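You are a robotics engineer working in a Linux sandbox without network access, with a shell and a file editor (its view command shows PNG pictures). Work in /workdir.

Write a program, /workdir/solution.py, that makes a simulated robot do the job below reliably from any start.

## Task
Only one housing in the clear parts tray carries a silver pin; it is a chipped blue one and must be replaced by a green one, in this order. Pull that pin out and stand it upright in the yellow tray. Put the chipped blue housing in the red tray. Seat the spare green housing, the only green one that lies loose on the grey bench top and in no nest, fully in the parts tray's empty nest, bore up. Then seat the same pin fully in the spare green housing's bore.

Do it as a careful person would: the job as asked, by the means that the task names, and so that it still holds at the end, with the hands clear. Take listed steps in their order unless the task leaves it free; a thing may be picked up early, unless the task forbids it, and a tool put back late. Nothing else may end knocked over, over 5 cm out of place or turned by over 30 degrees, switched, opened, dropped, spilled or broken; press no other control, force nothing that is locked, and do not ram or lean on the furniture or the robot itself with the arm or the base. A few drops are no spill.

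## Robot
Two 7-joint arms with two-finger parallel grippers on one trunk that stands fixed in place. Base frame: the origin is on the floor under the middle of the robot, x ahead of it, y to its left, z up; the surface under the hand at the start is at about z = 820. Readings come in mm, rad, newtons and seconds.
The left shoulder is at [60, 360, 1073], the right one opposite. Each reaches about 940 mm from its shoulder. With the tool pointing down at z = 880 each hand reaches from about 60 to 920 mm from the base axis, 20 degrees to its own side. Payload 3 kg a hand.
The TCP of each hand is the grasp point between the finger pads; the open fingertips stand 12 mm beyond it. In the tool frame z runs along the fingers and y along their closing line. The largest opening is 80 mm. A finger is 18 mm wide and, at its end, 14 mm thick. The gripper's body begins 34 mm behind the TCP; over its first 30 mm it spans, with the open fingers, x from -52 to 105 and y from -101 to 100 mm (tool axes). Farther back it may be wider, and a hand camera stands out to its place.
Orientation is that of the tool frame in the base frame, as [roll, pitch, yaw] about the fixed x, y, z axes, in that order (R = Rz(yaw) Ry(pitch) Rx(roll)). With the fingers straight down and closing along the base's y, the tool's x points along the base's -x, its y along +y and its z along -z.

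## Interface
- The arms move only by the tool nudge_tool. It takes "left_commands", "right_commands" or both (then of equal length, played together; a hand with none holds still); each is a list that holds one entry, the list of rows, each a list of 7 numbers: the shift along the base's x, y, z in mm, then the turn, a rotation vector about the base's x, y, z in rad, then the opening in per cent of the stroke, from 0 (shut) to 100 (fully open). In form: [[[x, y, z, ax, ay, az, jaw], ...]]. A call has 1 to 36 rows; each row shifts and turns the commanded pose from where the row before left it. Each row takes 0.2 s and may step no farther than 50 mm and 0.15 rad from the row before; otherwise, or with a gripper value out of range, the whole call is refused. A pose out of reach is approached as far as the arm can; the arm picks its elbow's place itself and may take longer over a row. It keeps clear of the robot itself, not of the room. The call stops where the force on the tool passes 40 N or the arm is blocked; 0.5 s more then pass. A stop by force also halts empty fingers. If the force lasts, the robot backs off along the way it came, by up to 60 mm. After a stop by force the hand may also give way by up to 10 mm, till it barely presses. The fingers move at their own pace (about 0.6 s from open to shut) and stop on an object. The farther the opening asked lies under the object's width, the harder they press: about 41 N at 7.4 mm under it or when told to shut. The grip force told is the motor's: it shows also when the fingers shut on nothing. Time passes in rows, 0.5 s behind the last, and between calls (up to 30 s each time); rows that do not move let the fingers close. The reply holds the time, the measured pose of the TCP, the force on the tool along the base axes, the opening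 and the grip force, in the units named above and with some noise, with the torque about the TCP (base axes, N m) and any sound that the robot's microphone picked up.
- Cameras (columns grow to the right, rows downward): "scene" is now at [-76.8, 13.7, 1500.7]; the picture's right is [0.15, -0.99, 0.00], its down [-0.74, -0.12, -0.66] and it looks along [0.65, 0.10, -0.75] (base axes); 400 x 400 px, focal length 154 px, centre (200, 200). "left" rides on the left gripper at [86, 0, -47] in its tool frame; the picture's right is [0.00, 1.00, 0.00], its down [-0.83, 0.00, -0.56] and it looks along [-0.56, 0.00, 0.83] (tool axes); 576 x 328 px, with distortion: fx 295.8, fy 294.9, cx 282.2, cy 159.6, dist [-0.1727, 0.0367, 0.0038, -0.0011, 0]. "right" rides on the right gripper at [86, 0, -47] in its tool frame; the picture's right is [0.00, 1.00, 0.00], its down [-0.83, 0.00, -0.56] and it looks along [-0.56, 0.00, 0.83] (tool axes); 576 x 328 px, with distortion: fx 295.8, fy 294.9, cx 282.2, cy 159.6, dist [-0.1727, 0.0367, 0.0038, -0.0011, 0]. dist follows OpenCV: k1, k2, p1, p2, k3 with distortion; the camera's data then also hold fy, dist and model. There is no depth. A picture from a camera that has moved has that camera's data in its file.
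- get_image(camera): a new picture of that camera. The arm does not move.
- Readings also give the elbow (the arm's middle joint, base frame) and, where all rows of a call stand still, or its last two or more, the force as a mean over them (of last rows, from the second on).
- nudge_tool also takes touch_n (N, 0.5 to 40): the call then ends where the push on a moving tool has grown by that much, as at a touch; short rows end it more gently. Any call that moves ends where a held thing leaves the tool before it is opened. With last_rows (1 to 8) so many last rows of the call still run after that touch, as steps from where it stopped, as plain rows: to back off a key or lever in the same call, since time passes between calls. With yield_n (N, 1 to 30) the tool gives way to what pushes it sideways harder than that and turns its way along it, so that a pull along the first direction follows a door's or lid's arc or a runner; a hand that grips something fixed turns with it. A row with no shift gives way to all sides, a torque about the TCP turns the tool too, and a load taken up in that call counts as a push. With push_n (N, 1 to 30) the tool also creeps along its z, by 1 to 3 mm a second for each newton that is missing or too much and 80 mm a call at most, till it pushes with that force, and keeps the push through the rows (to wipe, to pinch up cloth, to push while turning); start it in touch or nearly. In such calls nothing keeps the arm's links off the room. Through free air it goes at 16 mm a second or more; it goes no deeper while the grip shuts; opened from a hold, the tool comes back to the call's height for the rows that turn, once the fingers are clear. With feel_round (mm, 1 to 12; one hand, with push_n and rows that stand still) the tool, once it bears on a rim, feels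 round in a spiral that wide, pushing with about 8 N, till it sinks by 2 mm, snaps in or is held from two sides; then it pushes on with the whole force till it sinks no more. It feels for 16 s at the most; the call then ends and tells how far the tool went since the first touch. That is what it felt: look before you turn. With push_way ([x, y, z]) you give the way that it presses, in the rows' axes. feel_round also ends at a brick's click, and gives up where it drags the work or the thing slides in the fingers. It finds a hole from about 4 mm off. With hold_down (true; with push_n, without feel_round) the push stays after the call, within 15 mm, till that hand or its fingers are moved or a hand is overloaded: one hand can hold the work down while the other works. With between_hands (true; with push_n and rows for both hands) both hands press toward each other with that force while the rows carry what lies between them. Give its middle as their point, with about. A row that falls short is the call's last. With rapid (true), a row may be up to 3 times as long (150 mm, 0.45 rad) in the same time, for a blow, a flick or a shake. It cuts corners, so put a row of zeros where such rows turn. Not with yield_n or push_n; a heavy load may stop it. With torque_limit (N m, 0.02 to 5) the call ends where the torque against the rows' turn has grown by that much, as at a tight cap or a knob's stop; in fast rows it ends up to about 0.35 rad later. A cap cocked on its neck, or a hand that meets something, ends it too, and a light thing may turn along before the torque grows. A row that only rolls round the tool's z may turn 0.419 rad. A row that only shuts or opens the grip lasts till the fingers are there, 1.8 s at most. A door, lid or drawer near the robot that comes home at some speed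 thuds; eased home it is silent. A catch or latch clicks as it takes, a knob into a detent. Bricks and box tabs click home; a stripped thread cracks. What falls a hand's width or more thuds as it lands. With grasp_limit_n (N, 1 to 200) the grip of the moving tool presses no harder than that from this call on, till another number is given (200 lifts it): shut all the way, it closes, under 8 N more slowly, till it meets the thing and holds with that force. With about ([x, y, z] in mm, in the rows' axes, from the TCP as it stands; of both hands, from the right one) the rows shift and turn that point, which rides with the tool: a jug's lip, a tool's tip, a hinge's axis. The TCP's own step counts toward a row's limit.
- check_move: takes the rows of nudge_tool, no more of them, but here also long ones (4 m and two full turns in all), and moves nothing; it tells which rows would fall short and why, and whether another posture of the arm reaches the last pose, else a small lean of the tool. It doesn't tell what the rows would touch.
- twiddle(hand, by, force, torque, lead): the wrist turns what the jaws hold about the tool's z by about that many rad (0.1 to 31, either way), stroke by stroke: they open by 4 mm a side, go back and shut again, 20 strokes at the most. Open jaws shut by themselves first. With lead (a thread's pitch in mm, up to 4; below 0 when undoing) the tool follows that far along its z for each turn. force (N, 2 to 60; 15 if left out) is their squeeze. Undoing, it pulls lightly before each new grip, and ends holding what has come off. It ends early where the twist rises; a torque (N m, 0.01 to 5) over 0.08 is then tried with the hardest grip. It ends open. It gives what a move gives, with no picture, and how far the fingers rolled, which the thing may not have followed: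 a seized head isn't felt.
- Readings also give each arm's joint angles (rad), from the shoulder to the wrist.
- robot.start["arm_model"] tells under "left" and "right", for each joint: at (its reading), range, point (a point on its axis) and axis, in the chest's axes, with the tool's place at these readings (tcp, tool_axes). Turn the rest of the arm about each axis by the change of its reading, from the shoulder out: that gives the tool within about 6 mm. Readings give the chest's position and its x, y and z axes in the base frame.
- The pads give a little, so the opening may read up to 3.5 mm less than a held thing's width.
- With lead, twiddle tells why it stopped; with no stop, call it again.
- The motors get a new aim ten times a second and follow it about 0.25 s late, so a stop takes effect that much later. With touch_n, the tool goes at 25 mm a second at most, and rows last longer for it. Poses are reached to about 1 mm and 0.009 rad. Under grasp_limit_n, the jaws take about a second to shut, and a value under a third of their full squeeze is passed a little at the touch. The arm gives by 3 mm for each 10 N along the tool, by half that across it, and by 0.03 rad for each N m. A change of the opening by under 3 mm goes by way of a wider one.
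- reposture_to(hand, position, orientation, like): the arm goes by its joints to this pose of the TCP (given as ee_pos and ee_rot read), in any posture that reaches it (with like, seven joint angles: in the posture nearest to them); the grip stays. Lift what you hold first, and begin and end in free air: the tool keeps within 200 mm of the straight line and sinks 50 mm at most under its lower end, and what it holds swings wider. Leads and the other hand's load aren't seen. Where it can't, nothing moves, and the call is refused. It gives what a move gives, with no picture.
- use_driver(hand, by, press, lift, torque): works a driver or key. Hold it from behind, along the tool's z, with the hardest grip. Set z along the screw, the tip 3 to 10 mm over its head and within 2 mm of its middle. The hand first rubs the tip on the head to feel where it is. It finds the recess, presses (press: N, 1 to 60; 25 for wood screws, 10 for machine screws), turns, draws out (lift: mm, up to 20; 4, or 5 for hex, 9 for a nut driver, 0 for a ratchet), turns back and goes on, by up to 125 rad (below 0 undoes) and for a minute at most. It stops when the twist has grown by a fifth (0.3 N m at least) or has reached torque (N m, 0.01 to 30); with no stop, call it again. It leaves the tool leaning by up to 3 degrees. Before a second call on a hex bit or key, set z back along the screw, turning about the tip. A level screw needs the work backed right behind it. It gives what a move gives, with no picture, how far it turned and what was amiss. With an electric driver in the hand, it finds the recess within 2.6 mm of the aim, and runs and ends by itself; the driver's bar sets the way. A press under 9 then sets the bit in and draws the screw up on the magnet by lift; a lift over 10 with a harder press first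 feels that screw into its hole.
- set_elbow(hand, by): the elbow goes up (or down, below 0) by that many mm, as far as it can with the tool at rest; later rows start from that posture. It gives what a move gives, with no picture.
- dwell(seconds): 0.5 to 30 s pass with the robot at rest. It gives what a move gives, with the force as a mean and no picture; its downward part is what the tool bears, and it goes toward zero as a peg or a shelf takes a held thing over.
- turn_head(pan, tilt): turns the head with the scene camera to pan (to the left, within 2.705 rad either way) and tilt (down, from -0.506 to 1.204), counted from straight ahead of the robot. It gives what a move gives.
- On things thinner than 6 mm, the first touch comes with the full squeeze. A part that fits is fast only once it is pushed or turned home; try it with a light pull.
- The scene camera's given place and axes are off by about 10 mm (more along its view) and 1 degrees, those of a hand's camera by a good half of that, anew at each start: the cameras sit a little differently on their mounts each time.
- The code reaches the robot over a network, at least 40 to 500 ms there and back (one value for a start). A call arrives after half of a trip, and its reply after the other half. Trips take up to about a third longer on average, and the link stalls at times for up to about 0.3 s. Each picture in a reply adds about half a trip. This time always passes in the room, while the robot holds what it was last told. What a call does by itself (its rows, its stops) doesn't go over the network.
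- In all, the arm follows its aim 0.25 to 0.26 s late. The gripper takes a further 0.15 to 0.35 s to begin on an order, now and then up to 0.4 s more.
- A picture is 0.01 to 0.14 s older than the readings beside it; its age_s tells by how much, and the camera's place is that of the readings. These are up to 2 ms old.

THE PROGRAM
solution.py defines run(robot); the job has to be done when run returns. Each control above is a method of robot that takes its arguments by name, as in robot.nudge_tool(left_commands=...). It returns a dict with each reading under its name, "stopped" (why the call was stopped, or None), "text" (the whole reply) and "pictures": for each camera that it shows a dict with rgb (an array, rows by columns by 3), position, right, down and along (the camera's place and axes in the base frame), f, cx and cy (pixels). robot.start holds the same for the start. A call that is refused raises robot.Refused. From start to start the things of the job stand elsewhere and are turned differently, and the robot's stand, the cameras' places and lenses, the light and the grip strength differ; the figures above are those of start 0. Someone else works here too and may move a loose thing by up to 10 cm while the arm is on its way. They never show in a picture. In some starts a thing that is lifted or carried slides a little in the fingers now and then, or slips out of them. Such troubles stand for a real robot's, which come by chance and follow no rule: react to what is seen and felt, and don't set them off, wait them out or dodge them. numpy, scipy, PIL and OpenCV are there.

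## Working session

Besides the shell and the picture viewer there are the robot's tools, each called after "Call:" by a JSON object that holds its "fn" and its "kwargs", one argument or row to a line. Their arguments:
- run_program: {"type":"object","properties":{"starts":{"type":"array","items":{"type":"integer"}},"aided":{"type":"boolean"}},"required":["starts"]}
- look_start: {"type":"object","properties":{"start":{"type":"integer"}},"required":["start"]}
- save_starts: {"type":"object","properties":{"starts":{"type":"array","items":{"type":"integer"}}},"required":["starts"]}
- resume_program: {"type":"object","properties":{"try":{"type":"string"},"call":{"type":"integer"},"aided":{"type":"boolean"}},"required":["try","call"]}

Start 0 reads:
clock: 0.0
left_ee_pos: [494.5, 285.5, 1127.3]
left_ee_rot: [-3.141, 0.0, -3.142]
left_contact_force: [-0.8, 0.1, 0.5]
left_wrist_torque: [0.02, 0.03, -0.02]
left_gripper_width: 80.2
left_grasp_force: 0.0
left_joint angles: [0.059, -0.365, 0.098, 2.307, 0.037, 1.197, 0.138]
left_elbow: [25.5, 356.1, 1398.1]
right_ee_pos: [611.1, -149.0, 1128.3]
right_ee_rot: [-3.142, 0.0, 3.142]
right_contact_force: [0.1, -0.7, -0.1]
right_wrist_torque: [0.03, 0.01, -0.03]
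right_gripper_width: 79.9
right_grasp_force: 0.0
right_joint angles: [0.286, 0.094, 0.084, 1.803, -0.009, 1.244, 0.372]
right_elbow: [166.6, -321.3, 1378.8]
chest position: [0.1, 0.0, 1073.1]
chest axes: [[1.0, -0.0002, 0.0], [0.0002, 1.0, 0.0], [0.0, 0.0, 1.0]]
head pan, tilt: [0.155, 0.848]
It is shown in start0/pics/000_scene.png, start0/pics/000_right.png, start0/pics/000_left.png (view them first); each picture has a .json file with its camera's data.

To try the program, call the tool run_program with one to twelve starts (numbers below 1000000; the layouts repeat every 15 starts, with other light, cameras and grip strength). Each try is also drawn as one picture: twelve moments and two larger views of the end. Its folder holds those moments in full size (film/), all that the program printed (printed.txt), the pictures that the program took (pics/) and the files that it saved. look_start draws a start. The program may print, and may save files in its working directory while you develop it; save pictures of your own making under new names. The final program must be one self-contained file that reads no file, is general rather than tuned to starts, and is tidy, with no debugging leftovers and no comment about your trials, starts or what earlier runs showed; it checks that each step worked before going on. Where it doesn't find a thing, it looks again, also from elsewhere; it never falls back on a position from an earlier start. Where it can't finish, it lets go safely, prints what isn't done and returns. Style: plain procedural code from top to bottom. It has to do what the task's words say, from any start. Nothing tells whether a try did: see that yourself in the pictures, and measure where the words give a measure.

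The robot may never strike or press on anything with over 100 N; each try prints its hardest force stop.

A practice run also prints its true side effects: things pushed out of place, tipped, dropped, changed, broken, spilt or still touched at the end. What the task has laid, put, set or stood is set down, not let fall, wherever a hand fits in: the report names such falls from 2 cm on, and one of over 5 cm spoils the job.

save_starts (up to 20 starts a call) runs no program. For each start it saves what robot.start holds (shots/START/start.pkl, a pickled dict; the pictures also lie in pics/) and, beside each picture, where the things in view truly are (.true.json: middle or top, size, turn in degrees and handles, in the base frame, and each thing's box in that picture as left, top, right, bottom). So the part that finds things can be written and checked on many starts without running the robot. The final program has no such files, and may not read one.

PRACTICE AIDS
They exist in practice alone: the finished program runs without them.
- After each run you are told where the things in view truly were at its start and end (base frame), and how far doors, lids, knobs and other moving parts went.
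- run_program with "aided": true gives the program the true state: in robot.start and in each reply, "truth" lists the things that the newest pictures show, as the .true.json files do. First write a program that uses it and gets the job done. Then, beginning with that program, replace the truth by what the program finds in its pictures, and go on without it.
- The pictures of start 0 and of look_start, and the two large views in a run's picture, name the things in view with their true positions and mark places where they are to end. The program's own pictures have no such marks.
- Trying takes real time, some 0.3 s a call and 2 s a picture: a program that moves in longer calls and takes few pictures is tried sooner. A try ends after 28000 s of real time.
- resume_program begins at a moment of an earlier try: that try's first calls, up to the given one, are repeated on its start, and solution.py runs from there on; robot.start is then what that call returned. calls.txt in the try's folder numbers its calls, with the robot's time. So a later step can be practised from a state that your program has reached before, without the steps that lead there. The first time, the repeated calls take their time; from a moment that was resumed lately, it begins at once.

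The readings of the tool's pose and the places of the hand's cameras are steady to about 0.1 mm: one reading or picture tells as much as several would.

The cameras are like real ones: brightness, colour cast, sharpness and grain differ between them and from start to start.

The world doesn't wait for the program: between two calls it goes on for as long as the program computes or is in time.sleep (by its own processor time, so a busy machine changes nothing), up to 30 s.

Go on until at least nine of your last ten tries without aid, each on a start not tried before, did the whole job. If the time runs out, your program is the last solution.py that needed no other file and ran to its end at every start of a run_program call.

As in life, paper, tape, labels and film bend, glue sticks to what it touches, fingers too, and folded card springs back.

```bash
cd /workdir; ls -laR . | head -50; cat start0/pics/*.json; nproc; python3 -c "import cv2, numpy, scipy; print(cv2.__version__, numpy.__version__, scipy.__version__)"
```

```text
.:
total 16
drwxr-xr-x  4 agent agent 4096 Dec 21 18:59 .
drwxr-xr-x 22 root  root  4096 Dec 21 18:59 ..
drwxr-xr-x  2 agent agent 4096 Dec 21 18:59 pics
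drwxr-xr-x  3 agent agent 4096 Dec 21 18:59 start0

./pics:
total 8
drwxr-xr-x 2 agent agent 4096 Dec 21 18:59 .
drwxr-xr-x 4 agent agent 4096 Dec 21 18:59 ..

./start0:
total 12
drwxr-xr-x 3 agent agent 4096 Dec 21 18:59 .
drwxr-xr-x 4 agent agent 4096 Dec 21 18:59 ..
drwxr-xr-x 2 agent agent 4096 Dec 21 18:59 pics

./start0/pics:
total 832
drwxr-xr-x 2 agent agent   4096 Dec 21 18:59 .
drwxr-xr-x 3 agent agent   4096 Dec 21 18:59 ..
-rw-r--r-- 1 agent agent    273 Jan  1  1970 000_left.json
-rw-r--r-- 1 agent agent 278230 Jan  1  1970 000_left.png
-rw-r--r-- 1 agent agent    272 Jan  1  1970 000_right.json
-rw-r--r-- 1 agent agent 287677 Jan  1  1970 000_right.png
-rw-r--r-- 1 agent agent    195 Jan  1  1970 000_scene.json
-rw-r--r-- 1 agent agent 262113 Jan  1  1970 000_scene.png
{"position": [409.1, 286.0, 1175.1], "right": [-0.0007, 1.0, -0.0007], "down": [0.8259, 0.001, 0.5638], "along": [0.5638, -0.0002, -0.8259], "f": 295.8, "cx": 282.2, "cy": 159.6, "fy": 294.9, "dist": [-0.1727, 0.0367, 0.0038, -0.0011, 0], "model": "radial", "age_s": 0.038}{"position": [525.5, -149.5, 1174.9], "right": [-0.0009, 1.0, -0.0006], "down": [0.8257, 0.0011, 0.564], "along": [0.564, 0.0001, -0.8257], "f": 295.8, "cx": 282.2, "cy": 159.6, "fy": 294.9, "dist": [-0.1727, 0.0367, 0.0038, -0.0011, 0], "model": "radial", "age_s": 0.031}{"position": [-76.8, 13.7, 1500.7], "right": [0.1549, -0.9879, 0.0], "down": [-0.7412, -0.1162, -0.6611], "along": [0.6531, 0.1024, -0.7503], "f": 154.4, "cx": 200.0, "cy": 200.0, "age_s": 0.033}2
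4.12.0 2.3.5 1.16.1
```

View /workdir/start0/pics/000_scene.png

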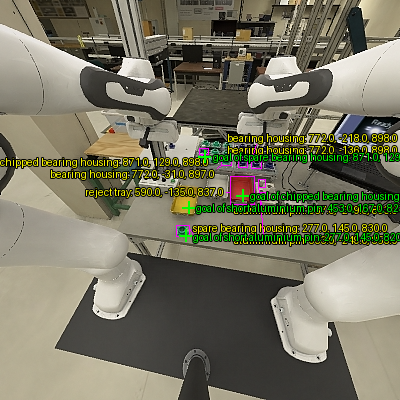

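View /workdir/start0/pics/000_right.png

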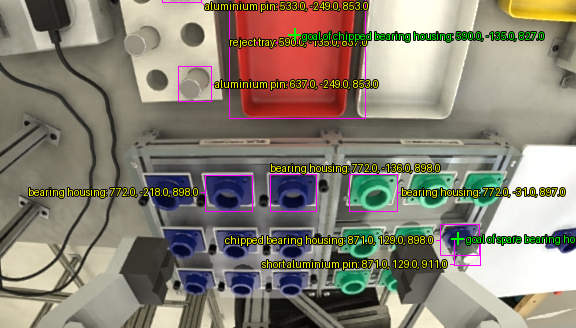

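View /workdir/start0/pics/000_left.png

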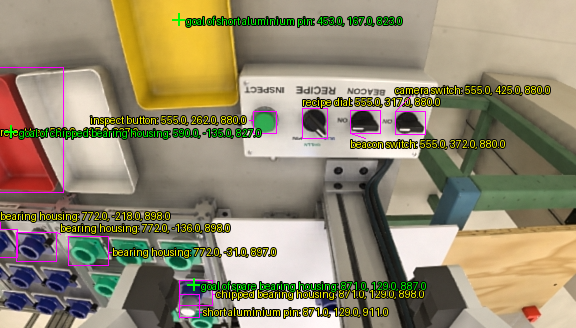

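Call:
{"fn": "save_starts", "kwargs": {
  "starts": [0,1,2,3,4,5,6,7,8,9,10,11,12,13,14]
}}

```text
shots/0: start.pkl, pics/000_scene.true.json, pics/000_right.true.json, pics/000_left.true.json
shots/1: start.pkl, pics/000_scene.true.json, pics/000_right.true.json, pics/000_left.true.json
shots/2: start.pkl, pics/000_scene.true.json, pics/000_right.true.json, pics/000_left.true.json
shots/3: start.pkl, pics/000_scene.true.json, pics/000_right.true.json, pics/000_left.true.json
shots/4: start.pkl, pics/000_scene.true.json, pics/000_right.true.json, pics/000_left.true.json
shots/5: start.pkl, pics/000_scene.true.json, pics/000_right.true.json, pics/000_left.true.json
shots/6: start.pkl, pics/000_scene.true.json, pics/000_right.true.json, pics/000_left.true.json
shots/7: start.pkl, pics/000_scene.true.json, pics/000_right.true.json, pics/000_left.true.json
shots/8: start.pkl, pics/000_scene.true.json, pics/000_right.true.json, pics/000_left.true.json
shots/9: start.pkl, pics/000_scene.true.json, pics/000_right.true.json, pics/000_left.true.json
shots/10: start.pkl, pics/000_scene.true.json, pics/000_right.true.json, pics/000_left.true.json
shots/11: start.pkl, pics/000_scene.true.json, pics/000_right.true.json, pics/000_left.true.json
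shots/12: start.pkl, pics/000_scene.true.json, pics/000_right.true.json, pics/000_left.true.json
shots/13: start.pkl, pics/000_scene.true.json, pics/000_right.true.json, pics/000_left.true.json
shots/14: start.pkl, pics/000_scene.true.json, pics/000_right.true.json, pics/000_left.true.json
```

```bash
cd /workdir; ls -R shots/0; for c in scene right left; do echo $c; cat shots/0/pics/000_$c.true.json; echo; done; python3 -c "
import pickle
d=pickle.load(open('shots/0/start.pkl','rb'))
for k,v in d.items():
    if k=='pictures':
        for c,p in v.items(): print(c,{a:(b.shape if a=='rgb' else b) for a,b in p.items()})
    else: print(k,':',v)
"
```

```text
shots/0:
pics
start.pkl

shots/0/pics:
000_left.json
000_left.png
000_left.true.json
000_right.json
000_right.png
000_right.true.json
000_scene.json
000_scene.png
000_scene.true.json
scene
{"time_s": 0.0, "things": [{"name": "short aluminium pin", "centre": [871.0, 129.0, 911.0], "size": [25.0, 25.0, 48.0], "yaw": -90.0, "tilt": 0, "foot_top_z": [887.0, 935.0]}, {"name": "hold tray", "top": [453.0, 167.0, 823.0], "size": [103.0, 168.0], "yaw": -88.0}, {"name": "chipped bearing housing", "centre": [871.0, 129.0, 898.0], "size": [58.0, 48.0, 23.0], "yaw": -90.0, "tilt": 0, "foot_top_z": [887.0, 910.0], "box": [199, 148, 208, 154]}, {"name": "reject tray", "centre": [590.0, -135.0, 837.0], "size": [125.0, 190.0, 35.0], "yaw": -90.0, "tilt": 0, "foot_top_z": [820.0, 855.0], "box": [230, 176, 254, 204]}, {"name": "spare bearing housing", "centre": [277.0, 145.0, 830.0], "size": [58.0, 48.0, 20.0], "yaw": -66.0, "tilt": 0, "foot_top_z": [820.0, 840.0], "box": [176, 225, 189, 236]}, {"name": "middle left green nest", "top": [871.0, 129.0, 887.0], "size": [62.0, 52.0], "yaw": -90.0}, {"name": "bore", "top": [277.0, 145.0, 820.0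], "size": [27.0, 27.0], "yaw": -46.0}, {"name": "inspect button", "centre": [555.0, 262.0, 880.0], "handles": [[555.0, 262.0, 884.0]], "moves": "slides", "axis": [0.0, 0.0, -1.0], "now": -0.0, "shut_open": [0.0, 4.0]}, {"name": "recipe dial", "centre": [555.0, 317.0, 880.0], "handles": [[555.0, 317.0, 885.0]], "moves": "turns", "axis": [0.0, 0.0, -1.0], "pivot": [555.0, 317.0, 872.0], "now": -45.0, "shut_open": [-45.0, 45.0]}, {"name": "beacon switch", "centre": [555.0, 372.0, 880.0], "handles": [[555.0, 372.0, 885.0]], "moves": "turns", "axis": [0.0, 0.0, -1.0], "pivot": [555.0, 372.0, 872.0], "now": 90.0, "shut_open": [0.0, 90.0]}, {"name": "bearing housing", "centre": [772.0, -136.0, 898.0], "size": [58.0, 48.0, 23.0], "yaw": -91.0, "tilt": 0, "foot_top_z": [887.0, 910.0], "box": [238, 159, 247, 167]}, {"name": "camera switch", "centre": [555.0, 425.0, 880.0], "handles": [[555.0, 425.0, 885.0]], "moves": "turns", "axis": [0.0, 0.0, -1.0], "pivot": [555.0, 425.0, 872.0], "now": 90.0, "shut_open": [0.0, 90.0]}, {"name": "bearing housing", "centre": [772.0, -218.0, 898.0], "size": [58.0, 48.0, 23.0], "yaw": -90.0, "tilt": 0, "foot_top_z": [887.0, 910.0], "box": [251, 161, 261, 168]}, {"name": "aluminium pin", "centre": [637.0, -249.0, 853.0], "size": [25.0, 25.0, 57.0], "yaw": -90.0, "tilt": 0, "foot_top_z": [825.0, 882.0], "box": [258, 179, 265, 187]}, {"name": "aluminium pin", "centre": [533.0, -249.0, 853.0], "size": [25.0, 25.0, 57.0], "yaw": -90.0, "tilt": 0, "foot_top_z": [825.0, 882.0], "box": [260, 192, 267, 200]}, {"name": "bearing housing", "centre": [772.0, -31.0, 897.0], "size": [58.0, 48.0, 20.0], "yaw": -90.0, "tilt": 0, "foot_top_z": [887.0, 907.0], "box": [221, 158, 231, 165]}]}
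right
{"time_s": 0.0, "things": [{"name": "short aluminium pin", "centre": [871.0, 129.0, 911.0], "size": [25.0, 25.0, 48.0], "yaw": -90.0, "tilt": 0, "foot_top_z": [887.0, 935.0], "box": [454, 239, 480, 265]}, {"name": "hold tray", "top": [453.0, 167.0, 823.0], "size": [103.0, 168.0], "yaw": -88.0}, {"name": "chipped bearing housing", "centre": [871.0, 129.0, 898.0], "size": [58.0, 48.0, 23.0], "yaw": -90.0, "tilt": 0, "foot_top_z": [887.0, 910.0], "box": [440, 224, 479, 255]}, {"name": "reject tray", "centre": [590.0, -135.0, 837.0], "size": [125.0, 190.0, 35.0], "yaw": -90.0, "tilt": 0, "foot_top_z": [820.0, 855.0], "box": [229, -32, 365, 118]}, {"name": "spare bearing housing", "centre": [277.0, 145.0, 830.0], "size": [58.0, 48.0, 20.0], "yaw": -66.0, "tilt": 0, "foot_top_z": [820.0, 840.0]}, {"name": "middle left green nest", "top": [871.0, 129.0, 887.0], "size": [62.0, 52.0], "yaw": -90.0}, {"name": "bore", "top": [277.0, 145.0, 820.0], "size": [27.0, 27.0], "yaw": -46.0}, {"name": "inspect button", "centre": [555.0, 262.0, 880.0], "handles": [[555.0, 262.0, 884.0]], "moves": "slides", "axis": [0.0, 0.0, -1.0], "now": -0.0, "shut_open": [0.0, 4.0]}, {"name": "recipe dial", "centre": [555.0, 317.0, 880.0], "handles": [[555.0, 317.0, 885.0]], "moves": "turns", "axis": [0.0, 0.0, -1.0], "pivot": [555.0, 317.0, 872.0], "now": -45.0, "shut_open": [-45.0, 45.0]}, {"name": "beacon switch", "centre": [555.0, 372.0, 880.0], "handles": [[555.0, 372.0, 885.0]], "moves": "turns", "axis": [0.0, 0.0, -1.0], "pivot": [555.0, 372.0, 872.0], "now": 90.0, "shut_open": [0.0, 90.0]}, {"name": "bearing housing", "centre": [772.0, -136.0, 898.0], "size": [58.0, 48.0, 23.0], "yaw": -91.0, "tilt": 0, "foot_top_z": [887.0, 910.0], "box": [270, 174, 316, 211]}, {"name": "camera switch", "centre":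 [555.0, 425.0, 880.0], "handles": [[555.0, 425.0, 885.0]], "moves": "turns", "axis": [0.0, 0.0, -1.0], "pivot": [555.0, 425.0, 872.0], "now": 90.0, "shut_open": [0.0, 90.0]}, {"name": "bearing housing", "centre": [772.0, -218.0, 898.0], "size": [58.0, 48.0, 23.0], "yaw": -90.0, "tilt": 0, "foot_top_z": [887.0, 910.0], "box": [205, 175, 252, 211]}, {"name": "aluminium pin", "centre": [637.0, -249.0, 853.0], "size": [25.0, 25.0, 57.0], "yaw": -90.0, "tilt": 0, "foot_top_z": [825.0, 882.0], "box": [178, 66, 211, 101]}, {"name": "aluminium pin", "centre": [533.0, -249.0, 853.0], "size": [25.0, 25.0, 57.0], "yaw": -90.0, "tilt": 0, "foot_top_z": [825.0, 882.0], "box": [162, -27, 201, 2]}, {"name": "bearing housing", "centre": [772.0, -31.0, 897.0], "size": [58.0, 48.0, 20.0], "yaw": -90.0, "tilt": 0, "foot_top_z": [887.0, 907.0], "box": [349, 174, 397, 211]}]}
left
{"time_s": 0.0, "things": [{"name": "short aluminium pin", "centre": [871.0, 129.0, 911.0], "size": [25.0, 25.0, 48.0], "yaw": -90.0, "tilt": 0, "foot_top_z": [887.0, 935.0], "box": [179, 294, 199, 317]}, {"name": "hold tray", "top": [453.0, 167.0, 823.0], "size": [103.0, 168.0], "yaw": -88.0}, {"name": "chipped bearing housing", "centre": [871.0, 129.0, 898.0], "size": [58.0, 48.0, 23.0], "yaw": -90.0, "tilt": 0, "foot_top_z": [887.0, 910.0], "box": [179, 280, 212, 305]}, {"name": "reject tray", "centre": [590.0, -135.0, 837.0], "size": [125.0, 190.0, 35.0], "yaw": -90.0, "tilt": 0, "foot_top_z": [820.0, 855.0], "box": [-25, 67, 63, 192]}, {"name": "spare bearing housing", "centre": [277.0, 145.0, 830.0], "size": [58.0, 48.0, 20.0], "yaw": -66.0, "tilt": 0, "foot_top_z": [820.0, 840.0]}, {"name": "middle left green nest", "top": [871.0, 129.0, 887.0], "size": [62.0, 52.0], "yaw": -90.0}, {"name": "bore", "top": [277.0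, 145.0, 820.0], "size": [27.0, 27.0], "yaw": -46.0}, {"name": "inspect button", "centre": [555.0, 262.0, 880.0], "handles": [[555.0, 262.0, 884.0]], "moves": "slides", "axis": [0.0, 0.0, -1.0], "now": -0.0, "shut_open": [0.0, 4.0], "box": [253, 111, 276, 133]}, {"name": "recipe dial", "centre": [555.0, 317.0, 880.0], "handles": [[555.0, 317.0, 885.0]], "moves": "turns", "axis": [0.0, 0.0, -1.0], "pivot": [555.0, 317.0, 872.0], "now": -45.0, "shut_open": [-45.0, 45.0], "box": [302, 108, 327, 138]}, {"name": "beacon switch", "centre": [555.0, 372.0, 880.0], "handles": [[555.0, 372.0, 885.0]], "moves": "turns", "axis": [0.0, 0.0, -1.0], "pivot": [555.0, 372.0, 872.0], "now": 90.0, "shut_open": [0.0, 90.0], "box": [350, 110, 380, 133]}, {"name": "bearing housing", "centre": [772.0, -136.0, 898.0], "size": [58.0, 48.0, 23.0], "yaw": -91.0, "tilt": 0, "foot_top_z": [887.0, 910.0], "box": [16, 232, 56, 261]}, {"name": "camera switch", "centre": [555.0, 425.0, 880.0], "handles": [[555.0, 425.0, 885.0]], "moves": "turns", "axis": [0.0, 0.0, -1.0], "pivot": [555.0, 425.0, 872.0], "now": 90.0, "shut_open": [0.0, 90.0], "box": [395, 111, 425, 134]}, {"name": "bearing housing", "centre": [772.0, -218.0, 898.0], "size": [58.0, 48.0, 23.0], "yaw": -90.0, "tilt": 0, "foot_top_z": [887.0, 910.0], "box": [-21, 229, 17, 257]}, {"name": "aluminium pin", "centre": [637.0, -249.0, 853.0], "size": [25.0, 25.0, 57.0], "yaw": -90.0, "tilt": 0, "foot_top_z": [825.0, 882.0]}, {"name": "aluminium pin", "centre": [533.0, -249.0, 853.0], "size": [25.0, 25.0, 57.0], "yaw": -90.0, "tilt": 0, "foot_top_z": [825.0, 882.0]}, {"name": "bearing housing", "centre": [772.0, -31.0, 897.0], "size": [58.0, 48.0, 20.0], "yaw": -90.0, "tilt": 0, "foot_top_z": [887.0, 907.0], "box": [68, 236, 108, 265]}]}
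stopped : None
text : clock: 0.0
left_ee_pos: [494.5, 285.5, 1127.3]
left_ee_rot: [-3.141, 0.0, -3.142]
left_contact_force: [-0.8, 0.1, 0.5]
left_wrist_torque: [0.02, 0.03, -0.02]
left_gripper_width: 80.2
left_grasp_force: 0.0
left_joint angles: [0.059, -0.365, 0.098, 2.307, 0.037, 1.197, 0.138]
left_elbow: [25.5, 356.1, 1398.1]
right_ee_pos: [611.1, -149.0, 1128.3]
right_ee_rot: [-3.142, 0.0, 3.142]
right_contact_force: [0.1, -0.7, -0.1]
right_wrist_torque: [0.03, 0.01, -0.03]
right_gripper_width: 79.9
right_grasp_force: 0.0
right_joint angles: [0.286, 0.094, 0.084, 1.803, -0.009, 1.244, 0.372]
right_elbow: [166.6, -321.3, 1378.8]
chest position: [0.1, 0.0, 1073.1]
chest axes: [[1.0, -0.0002, 0.0], [0.0002, 1.0, 0.0], [0.0, 0.0, 1.0]]
head pan, tilt: [0.155, 0.848]
clock : 0.0
left_ee_pos : [494.5, 285.5, 1127.3]
left_ee_rot : [-3.141, 0.0, -3.142]
left_contact_force : [-0.8, 0.1, 0.5]
left_wrist_torque : [0.02, 0.03, -0.02]
left_gripper_width : 80.2
left_grasp_force : 0.0
left_joint angles : [0.059, -0.365, 0.098, 2.307, 0.037, 1.197, 0.138]
left_elbow : [25.5, 356.1, 1398.1]
right_ee_pos : [611.1, -149.0, 1128.3]
right_ee_rot : [-3.142, 0.0, 3.142]
right_contact_force : [0.1, -0.7, -0.1]
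right_wrist_torque : [0.03, 0.01, -0.03]
right_gripper_width : 79.9
right_grasp_force : 0.0
right_joint angles : [0.286, 0.094, 0.084, 1.803, -0.009, 1.244, 0.372]
right_elbow : [166.6, -321.3, 1378.8]
chest position : [0.1, 0.0, 1073.1]
chest axes : [[1.0, -0.0002, 0.0], [0.0002, 1.0, 0.0], [0.0, 0.0, 1.0]]
head pan, tilt : [0.155, 0.848]
scene {'position': array([ -76.8,   13.7, 1500.7]), 'right': array([ 0.1549, -0.9879,  0.    ]), 'down': array([-0.7412, -0.1162, -0.6611]), 'along': array([ 0.6531,  0.1024, -0.7503]), 'f': 154.4, 'cx': 200.0, 'cy': 200.0, 'age_s': 0.033, 'rgb': (400, 400, 3)}
right {'position': array([ 525.5, -149.5, 1174.9]), 'right': array([-9.e-04,  1.e+00, -6.e-04]), 'down': array([0.8257, 0.0011, 0.564 ]), 'along': array([ 5.640e-01,  1.000e-04, -8.257e-01]), 'f': 295.8, 'cx': 282.2, 'cy': 159.6, 'fy': 294.9, 'dist': array([-0.1727,  0.0367,  0.0038, -0.0011,  0.    ]), 'model': 'radial', 'age_s': 0.031, 'rgb': (328, 576, 3)}
left {'position': array([ 409.1,  286. , 1175.1]), 'right': array([-7.e-04,  1.e+00, -7.e-04]), 'down': array([0.8259, 0.001 , 0.5638]), 'along': array([ 5.638e-01, -2.000e-04, -8.259e-01]), 'f': 295.8, 'cx': 282.2, 'cy': 159.6, 'fy': 294.9, 'dist': array([-0.1727,  0.0367,  0.0038, -0.0011,  0.    ]), 'model': 'radial', 'age_s': 0.038, 'rgb': (328, 576, 3)}
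arm_model : {'left': {'at': [0.05952, -0.36425, 0.09826, 2.30698, 0.03752, 1.19764, 0.13736], 'range': [[-2.86234, 2.86234], [-1.72788, 1.72788], [-2.86234, 2.86234], [0.10472, 3.03687], [-2.86234, 2.86234], [-0.57596, 3.12414], [-3.64774, 2.07694]], 'point': [[60.0, 360.0, 0.0], [60.0, 360.0, 0.0], [-52.4, 366.7, 295.3], [23.7, 354.1, 324.5], [407.2, 297.8, 261.3], [407.2, 297.8, 261.3], [494.4, 285.8, 154.3]], 'axis': [[0.0, 0.0, -1.0], [0.0594, 0.9982, 0.0], [0.3557, -0.0212, -0.9344], [0.1506, 0.988, 0.0349], [-0.9224, 0.1277, 0.3645], [0.1371, 0.9906, 0.0], [-0.0001, 0.0, 1.0]], 'slides': [False, False, False, False, False, False, False], 'tcp': [494.4, 285.8, 54.3], 'tool_axes': [[-1.0, 0.0002, -0.0001], [0.0002, 1.0, 0.0], [0.0001, 0.0, -1.0]]}, 'right': {'at': [0.28606, 0.09477, 0.08325, 1.8024, -0.00838, 1.24477, 0.37176], 'range': [[-2.86234, 2.86234], [-1.72788, 1.72788], [-2.86234, 2.86234], [0.10472, 3.03687], [-2.86234, 2.86234], [-0.57596, 3.12414], [-3.64774, 2.07694]], 'point': [[60.0, -360.0, 0.0], [60.0, -360.0, 0.0], [88.7, -351.6, 314.6], [165.3, -321.9, 306.8], [529.1, -180.9, 262.0], [529.1, -180.9, 262.0], [611.1, -148.9, 155.0]], 'axis': [[0.0, 0.0, 1.0], [-0.2821, 0.9594, 0.0], [0.0907, 0.0267, 0.9955], [-0.3606, 0.9327, 0.0079], [0.8827, 0.3439, -0.3203], [-0.3631, 0.9318, 0.0], [0.0, 0.0, -1.0]], 'slides': [False, False, False, False, False, False, False], 'tcp': [611.1, -148.9, 55.0], 'tool_axes': [[-1.0, 0.0002, 0.0], [0.0002, 1.0, 0.0], [0.0, 0.0, -1.0]]}}
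```

```bash
cd /workdir; cat > /tmp/sum.py <<'E'
import json,pickle
for s in range(15):
    d=pickle.load(open(f'shots/{s}/start.pkl','rb'))
    print('==',s,d['left_ee_pos'],d['right_ee_pos'],d['head pan, tilt'],d['chest position'],d['pictures']['scene']['position'],d['pictures']['scene']['f'],d['pictures']['left']['f'])
    t=json.load(open(f'shots/{s}/pics/000_scene.true.json'))['things']
    for x in t:
        if x['name'] in('aluminium pin','bearing housing') or 'moves' in x: continue
        print('   ',x['name'],x.get('centre',x.get('top')),x['size'],x['yaw'],x.get('tilt'),x.get('foot_top_z'))
E
python3 /tmp/sum.py
python3 -c "
import pickle,numpy as np,cv2
rows=[]
for s in range(15):
    d=pickle.load(open(f'shots/{s}/start.pkl','rb'))
    rows.append(d['pictures']['scene']['rgb'])
im=np.vstack([np.hstack(rows[i*4:i*4+4]) for i in range(3)])
cv2.imwrite('/tmp/a.png',im[...,::-1])
"
```

```text
== 0 [494.5, 285.5, 1127.3] [611.1, -149.0, 1128.3] [0.155, 0.848] [0.1, 0.0, 1073.1] [ -76.8   13.7 1500.7] 154.4 295.8
    short aluminium pin [871.0, 129.0, 911.0] [25.0, 25.0, 48.0] -90.0 0 [887.0, 935.0]
    hold tray [453.0, 167.0, 823.0] [103.0, 168.0] -88.0 None None
    chipped bearing housing [871.0, 129.0, 898.0] [58.0, 48.0, 23.0] -90.0 0 [887.0, 910.0]
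    reject tray [590.0, -135.0, 837.0] [125.0, 190.0, 35.0] -90.0 0 [820.0, 855.0]
    spare bearing housing [277.0, 145.0, 830.0] [58.0, 48.0, 20.0] -66.0 0 [820.0, 840.0]
    middle left green nest [871.0, 129.0, 887.0] [62.0, 52.0] -90.0 None None
    bore [277.0, 145.0, 820.0] [27.0, 27.0] -46.0 None None
== 1 [568.5, 348.4, 1185.2] [507.2, -127.3, 1144.0] [0.002, 0.764] [0.1, -0.0, 1073.0] [-7.0900e+01  2.0000e-01  1.5082e+03] 200.2 295.8
    short aluminium pin [871.0, 79.0, 911.0] [25.0, 25.0, 48.0] -90.0 0 [887.0, 935.0]
    hold tray [590.0, 95.0, 822.0] [103.0, 168.0] -90.0 None None
    chipped bearing housing [871.0, 79.0, 898.0] [58.0, 48.0, 23.0] -90.0 0 [887.0, 910.0]
    reject tray [590.0, -185.0, 837.0] [125.0, 190.0, 35.0] -90.0 0 [820.0, 855.0]
    spare bearing housing [350.0, 176.0, 830.0] [58.0, 48.0, 20.0] -42.0 0 [820.0, 840.0]
    middle left green nest [871.0, 79.0, 887.0] [62.0, 52.0] -90.0 None None
    bore [350.0, 176.0, 820.0] [27.0, 27.0] -22.0 None None
    pass tray [590.0, -45.0, 837.0] [125.0, 190.0, 35.0] -90.0 0 [820.0, 855.0]
== 2 [546.6, 339.8, 1145.3] [645.5, -211.3, 1165.0] [0.15, 0.749] [0.2, -0.1, 1072.9] [ -71.    14.1 1509.7] 183.8 295.8
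    short aluminium pin [871.0, 129.0, 911.0] [25.0, 25.0, 48.0] -90.0 0 [887.0, 935.0]
    hold tray [590.0, 145.0, 822.0] [103.0, 168.0] -90.0 None None
    chipped bearing housing [871.0, 129.0, 898.0] [58.0, 48.0, 23.0] -90.0 0 [887.0, 910.0]
    reject tray [590.0, -135.0, 837.0] [125.0, 190.0, 35.0] -90.0 0 [820.0, 855.0]
    spare bearing housing [378.0, 95.0, 830.0] [58.0, 48.0, 20.0] -67.0 0 [820.0, 840.0]
    middle left green nest [871.0, 129.0, 887.0] [62.0, 52.0] -90.0 None None
    bore [378.0, 95.0, 820.0] [27.0, 27.0] -47.0 None None
== 3 [423.9, 569.5, 1160.3] [552.5, -429.0, 1113.2] [-0.192, 0.84] [0.1, -0.0, 1073.0] [ -76.9  -16.9 1501.5] 151.7 295.8
    short aluminium pin [871.0, -71.0, 911.0] [25.0, 25.0, 48.0] -90.0 0 [887.0, 935.0]
    hold tray [400.0, 3.0, 822.0] [103.0, 168.0] -164.0 None None
    chipped bearing housing [871.0, -71.0, 898.0] [58.0, 48.0, 23.0] -90.0 0 [887.0, 910.0]
    reject tray [590.0, -335.0, 837.0] [125.0, 190.0, 35.0] -90.0 0 [820.0, 855.0]
    spare bearing housing [350.0, -228.0, 830.0] [58.0, 48.0, 20.0] -118.0 0 [820.0, 840.0]
    middle left green nest [871.0, -71.0, 887.0] [62.0, 52.0] -90.0 None None
    bore [350.0, -228.0, 820.0] [27.0, 27.0] -98.0 None None
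    pin block [585.0, -475.0, 832.0] [160.0, 105.0, 24.0] 0.0 0 [820.0, 844.0]
    laptop power plug [540.0, -597.0, 865.0] [36.0, 40.0, 43.0] 90.0 0 [843.0, 886.0]
    camera data plug [540.0, -683.0, 877.0] [16.0, 40.0, 29.0] 90.0 0 [862.0, 891.0]
== 4 [480.0, 268.6, 1180.4] [585.0, -273.4, 1128.6] [-0.164, 0.855] [0.1, -0.0, 1073.0] [ -77.4  -14.4 1500. ] 187.2 295.8
    short aluminium pin [871.0, 129.0, 911.0] [25.0, 25.0, 48.0] -90.0 0 [887.0, 935.0]
    hold tray [590.0, 145.0, 822.0] [103.0, 168.0] -90.0 None None
    chipped bearing housing [871.0, 129.0, 898.0] [58.0, 48.0, 23.0] -90.0 0 [887.0, 910.0]
    reject tray [590.0, -135.0, 837.0] [125.0, 190.0, 35.0] -90.0 0 [820.0, 855.0]
    spare bearing housing [302.0, -97.0, 830.0] [58.0, 48.0, 20.0] -77.0 0 [820.0, 840.0]
    middle left green nest [871.0, 129.0, 887.0] [62.0, 52.0] -90.0 None None
    bore [302.0, -97.0, 820.0] [27.0, 27.0] -57.0 None None
    laptop power plug [540.0, -397.0, 865.0] [36.0, 40.0, 43.0] 90.0 0 [843.0, 886.0]
    pin block [585.0, -275.0, 832.0] [160.0, 105.0, 24.0] 0.0 0 [820.0, 844.0]
== 5 [520.7, 246.0, 1111.4] [611.2, -222.2, 1215.1] [0.192, 0.867] [-0.1, -0.0, 1073.0] [ -78.5   16.6 1499. ] 186.6 295.8
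    short aluminium pin [871.0, 129.0, 911.0] [25.0, 25.0, 48.0] -90.0 0 [887.0, 935.0]
    hold tray [395.0, 208.0, 822.0] [103.0, 168.0] -44.0 None None
    chipped bearing housing [871.0, 129.0, 898.0] [58.0, 48.0, 23.0] -90.0 0 [887.0, 910.0]
    reject tray [590.0, -135.0, 837.0] [125.0, 190.0, 35.0] -90.0 0 [820.0, 855.0]
    spare bearing housing [438.0, -27.0, 830.0] [58.0, 48.0, 20.0] 84.0 0 [820.0, 840.0]
    middle left green nest [871.0, 129.0, 887.0] [62.0, 52.0] -90.0 None None
    bore [438.0, -27.0, 820.0] [27.0, 27.0] 104.0 None None
    hold tray [395.0, 208.0, 837.0] [125.0, 190.0, 35.0] -44.0 0 [820.0, 855.0]
== 6 [518.4, 394.4, 1154.1] [607.9, -97.1, 1159.4] [0.005, 0.665] [-0.0, -0.1, 1073.2] [-6.5800e+01  5.0000e-01  1.5178e+03] 180.9 295.8
    short aluminium pin [871.0, 129.0, 911.0] [25.0, 25.0, 48.0] -90.0 0 [887.0, 935.0]
    hold tray [590.0, 145.0, 822.0] [103.0, 168.0] -90.0 None None
    chipped bearing housing [871.0, 129.0, 898.0] [58.0, 48.0, 23.0] -90.0 0 [887.0, 910.0]
    reject tray [616.0, -139.0, 837.0] [125.0, 190.0, 35.0] -88.0 0 [820.0, 855.0]
    spare bearing housing [374.0, 155.0, 830.0] [58.0, 48.0, 20.0] -51.0 0 [820.0, 840.0]
    middle left green nest [871.0, 129.0, 887.0] [62.0, 52.0] -90.0 None None
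    bore [374.0, 155.0, 820.0] [27.0, 27.0] -31.0 None None
== 7 [581.8, 364.4, 1149.3] [514.9, -184.8, 1218.9] [0.089, 0.911] [0.1, 0.0, 1072.9] [ -80.1    7.5 1495.4] 168.7 295.8
    short aluminium pin [871.0, 129.0, 911.0] [25.0, 25.0, 48.0] -90.0 0 [887.0, 935.0]
    hold tray [590.0, 145.0, 822.0] [103.0, 168.0] -90.0 None None
    chipped bearing housing [871.0, 129.0, 898.0] [58.0, 48.0, 23.0] -90.0 0 [887.0, 910.0]
    reject tray [590.0, -135.0, 837.0] [125.0, 190.0, 35.0] -90.0 0 [820.0, 855.0]
    spare bearing housing [342.0, -19.0, 830.0] [58.0, 48.0, 20.0] -51.0 0 [820.0, 840.0]
    middle left green nest [871.0, 129.0, 887.0] [62.0, 52.0] -90.0 None None
    bore [342.0, -19.0, 820.0] [27.0, 27.0] -31.0 None None
    hold tray [590.0, 145.0, 837.0] [125.0, 190.0, 35.0] -90.0 0 [820.0, 855.0]
== 8 [472.0, 233.4, 1147.9] [566.8, -234.4, 1194.0] [0.075, 0.656] [-0.1, 0.1, 1073.0] [ -65.7    7.4 1518.7] 157.7 295.8
    short aluminium pin [871.0, 179.0, 911.0] [25.0, 25.0, 48.0] -90.0 0 [887.0, 935.0]
    hold tray [590.0, 195.0, 822.0] [103.0, 168.0] -90.0 None None
    chipped bearing housing [871.0, 179.0, 898.0] [58.0, 48.0, 23.0] -90.0 0 [887.0, 910.0]
    reject tray [590.0, -85.0, 837.0] [125.0, 190.0, 35.0] -90.0 0 [820.0, 855.0]
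    spare bearing housing [422.0, -103.0, 830.0] [58.0, 48.0, 20.0] 7.0 0 [820.0, 840.0]
    middle left green nest [871.0, 179.0, 887.0] [62.0, 52.0] -90.0 None None
    bore [422.0, -103.0, 820.0] [27.0, 27.0] 27.0 None None
    laptop power plug [540.0, -347.0, 865.0] [36.0, 40.0, 43.0] 90.0 0 [843.0, 886.0]
    hold tray [590.0, 195.0, 837.0] [125.0, 190.0, 35.0] -90.0 0 [820.0, 855.0]
== 9 [587.2, 332.8, 1146.4] [528.0, -243.9, 1200.7] [-0.072, 0.757] [0.1, 0.1, 1073.0] [ -70.8   -6.7 1508.9] 183.7 295.8
    short aluminium pin [871.0, 29.0, 911.0] [25.0, 25.0, 48.0] -90.0 0 [887.0, 935.0]
    hold tray [590.0, 45.0, 822.0] [103.0, 168.0] -90.0 None None
    chipped bearing housing [871.0, 29.0, 898.0] [58.0, 48.0, 23.0] -90.0 0 [887.0, 910.0]
    reject tray [590.0, -235.0, 837.0] [125.0, 190.0, 35.0] -90.0 0 [820.0, 855.0]
    spare bearing housing [246.0, 97.0, 830.0] [58.0, 48.0, 20.0] 19.0 0 [820.0, 840.0]
    middle left green nest [871.0, 29.0, 887.0] [62.0, 52.0] -90.0 None None
    bore [246.0, 97.0, 820.0] [27.0, 27.0] 39.0 None None
    pin block [585.0, -375.0, 832.0] [160.0, 105.0, 24.0] 0.0 0 [820.0, 844.0]
== 10 [569.7, 400.3, 1141.9] [649.2, -94.9, 1169.6] [-0.07, 0.923] [0.1, -0.0, 1073.0] [ -80.9   -5.8 1494.2] 178.8 295.8
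    short aluminium pin [871.0, 129.0, 911.0] [25.0, 25.0, 48.0] -90.0 0 [887.0, 935.0]
    hold tray [590.0, 145.0, 822.0] [103.0, 168.0] -90.0 None None
    chipped bearing housing [871.0, 129.0, 898.0] [58.0, 48.0, 23.0] -90.0 0 [887.0, 910.0]
    reject tray [590.0, -135.0, 837.0] [125.0, 190.0, 35.0] -90.0 0 [820.0, 855.0]
    spare bearing housing [280.0, 219.0, 830.0] [58.0, 48.0, 20.0] 127.0 0 [820.0, 840.0]
    middle left green nest [871.0, 129.0, 887.0] [62.0, 52.0] -90.0 None None
    bore [280.0, 219.0, 820.0] [27.0, 27.0] 147.0 None None
== 11 [497.3, 273.5, 1171.6] [595.1, -197.1, 1194.9] [-0.096, 0.857] [-0.1, 0.1, 1073.2] [ -76.7   -8.3 1499.9] 178.3 295.8
    short aluminium pin [871.0, 179.0, 911.0] [25.0, 25.0, 48.0] -90.0 0 [887.0, 935.0]
    hold tray [590.0, 195.0, 822.0] [103.0, 168.0] -90.0 None None
    chipped bearing housing [871.0, 179.0, 898.0] [58.0, 48.0, 23.0] -90.0 0 [887.0, 910.0]
    reject tray [590.0, -85.0, 837.0] [125.0, 190.0, 35.0] -90.0 0 [820.0, 855.0]
    spare bearing housing [339.0, -149.0, 830.0] [58.0, 48.0, 20.0] 53.0 0 [820.0, 840.0]
    middle left green nest [871.0, 179.0, 887.0] [62.0, 52.0] -90.0 None None
    bore [339.0, -149.0, 820.0] [27.0, 27.0] 73.0 None None
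== 12 [557.5, 305.6, 1195.8] [612.3, -131.3, 1182.4] [0.042, 0.782] [0.1, 0.1, 1072.8] [ -71.9    3.9 1506.7] 203.6 295.8
    short aluminium pin [871.0, 179.0, 911.0] [25.0, 25.0, 48.0] -90.0 0 [887.0, 935.0]
    hold tray [590.0, 195.0, 822.0] [103.0, 168.0] -90.0 None None
    chipped bearing housing [871.0, 179.0, 898.0] [58.0, 48.0, 23.0] -90.0 0 [887.0, 910.0]
    reject tray [590.0, -85.0, 837.0] [125.0, 190.0, 35.0] -90.0 0 [820.0, 855.0]
    spare bearing housing [369.0, 63.0, 830.0] [58.0, 48.0, 20.0] 113.0 0 [820.0, 840.0]
    middle left green nest [871.0, 179.0, 887.0] [62.0, 52.0] -90.0 None None
    bore [369.0, 63.0, 820.0] [27.0, 27.0] 133.0 None None
== 13 [496.3, 343.6, 1122.5] [658.4, -182.3, 1113.2] [-0.019, 0.754] [0.0, 0.1, 1073.0] [ -70.4   -1.9 1509.3] 191.2 295.8
    short aluminium pin [871.0, 129.0, 911.0] [25.0, 25.0, 48.0] -90.0 0 [887.0, 935.0]
    hold tray [590.0, 145.0, 822.0] [103.0, 168.0] -90.0 None None
    chipped bearing housing [871.0, 129.0, 898.0] [58.0, 48.0, 23.0] -90.0 0 [887.0, 910.0]
    reject tray [590.0, -135.0, 837.0] [125.0, 190.0, 35.0] -90.0 0 [820.0, 855.0]
    spare bearing housing [294.0, 43.0, 830.0] [58.0, 48.0, 20.0] 138.0 0 [820.0, 840.0]
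    middle left green nest [871.0, 129.0, 887.0] [62.0, 52.0] -90.0 None None
    bore [294.0, 43.0, 820.0] [27.0, 27.0] 158.0 None None
== 14 [598.7, 262.1, 1126.7] [522.3, -181.9, 1217.5] [0.038, 0.796] [-0.1, -0.0, 1072.9] [ -72.7    3.4 1505.4] 164.9 295.8
    short aluminium pin [871.0, 79.0, 911.0] [25.0, 25.0, 48.0] -90.0 0 [887.0, 935.0]
    hold tray [590.0, 95.0, 822.0] [103.0, 168.0] -90.0 None None
    chipped bearing housing [871.0, 79.0, 898.0] [58.0, 48.0, 23.0] -90.0 0 [887.0, 910.0]
    reject tray [590.0, -185.0, 837.0] [125.0, 190.0, 35.0] -90.0 0 [820.0, 855.0]
    spare bearing housing [316.0, 27.0, 830.0] [58.0, 48.0, 20.0] -139.0 0 [820.0, 840.0]
    middle left green nest [871.0, 79.0, 887.0] [62.0, 52.0] -90.0 None None
    bore [316.0, 27.0, 820.0] [27.0, 27.0] -119.0 None None
    hold tray [590.0, 95.0, 837.0] [125.0, 190.0, 35.0] -90.0 0 [820.0, 855.0]
```

View /tmp/a.png

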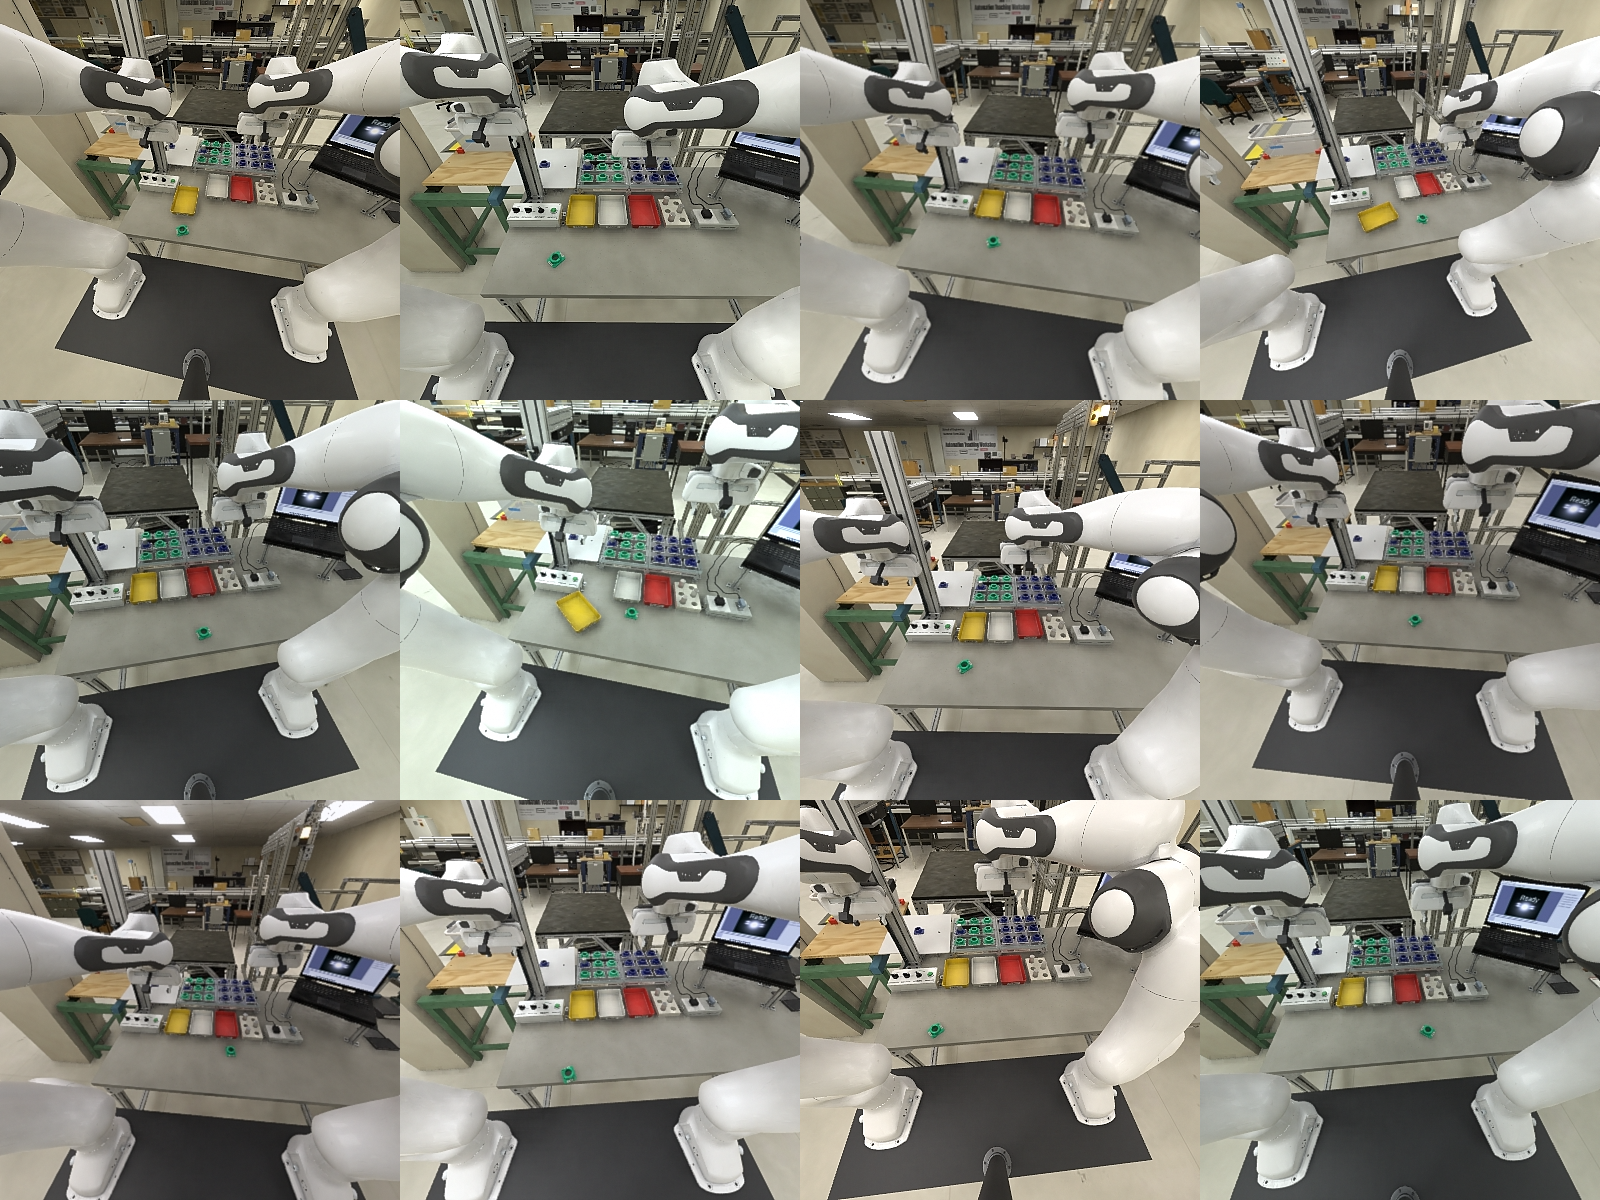

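```bash
cd /workdir; python3 -c "
import pickle,numpy as np,cv2
rows=[]
for s in (0,2,8,12):
    d=pickle.load(open(f'shots/{s}/start.pkl','rb'))
    rows.append(np.hstack([d['pictures']['right']['rgb'],d['pictures']['left']['rgb']]))
im=np.vstack(rows)
cv2.imwrite('/tmp/a.png',cv2.resize(im[...,::-1],None,fx=1.4,fy=1.4,interpolation=cv2.INTER_CUBIC))
d=pickle.load(open(f'shots/6/start.pkl','rb'))
cv2.imwrite('/tmp/b.png',cv2.resize(d['pictures']['scene']['rgb'][...,::-1],None,fx=3,fy=3,interpolation=cv2.INTER_CUBIC))
"
```

```text
(no output)
```

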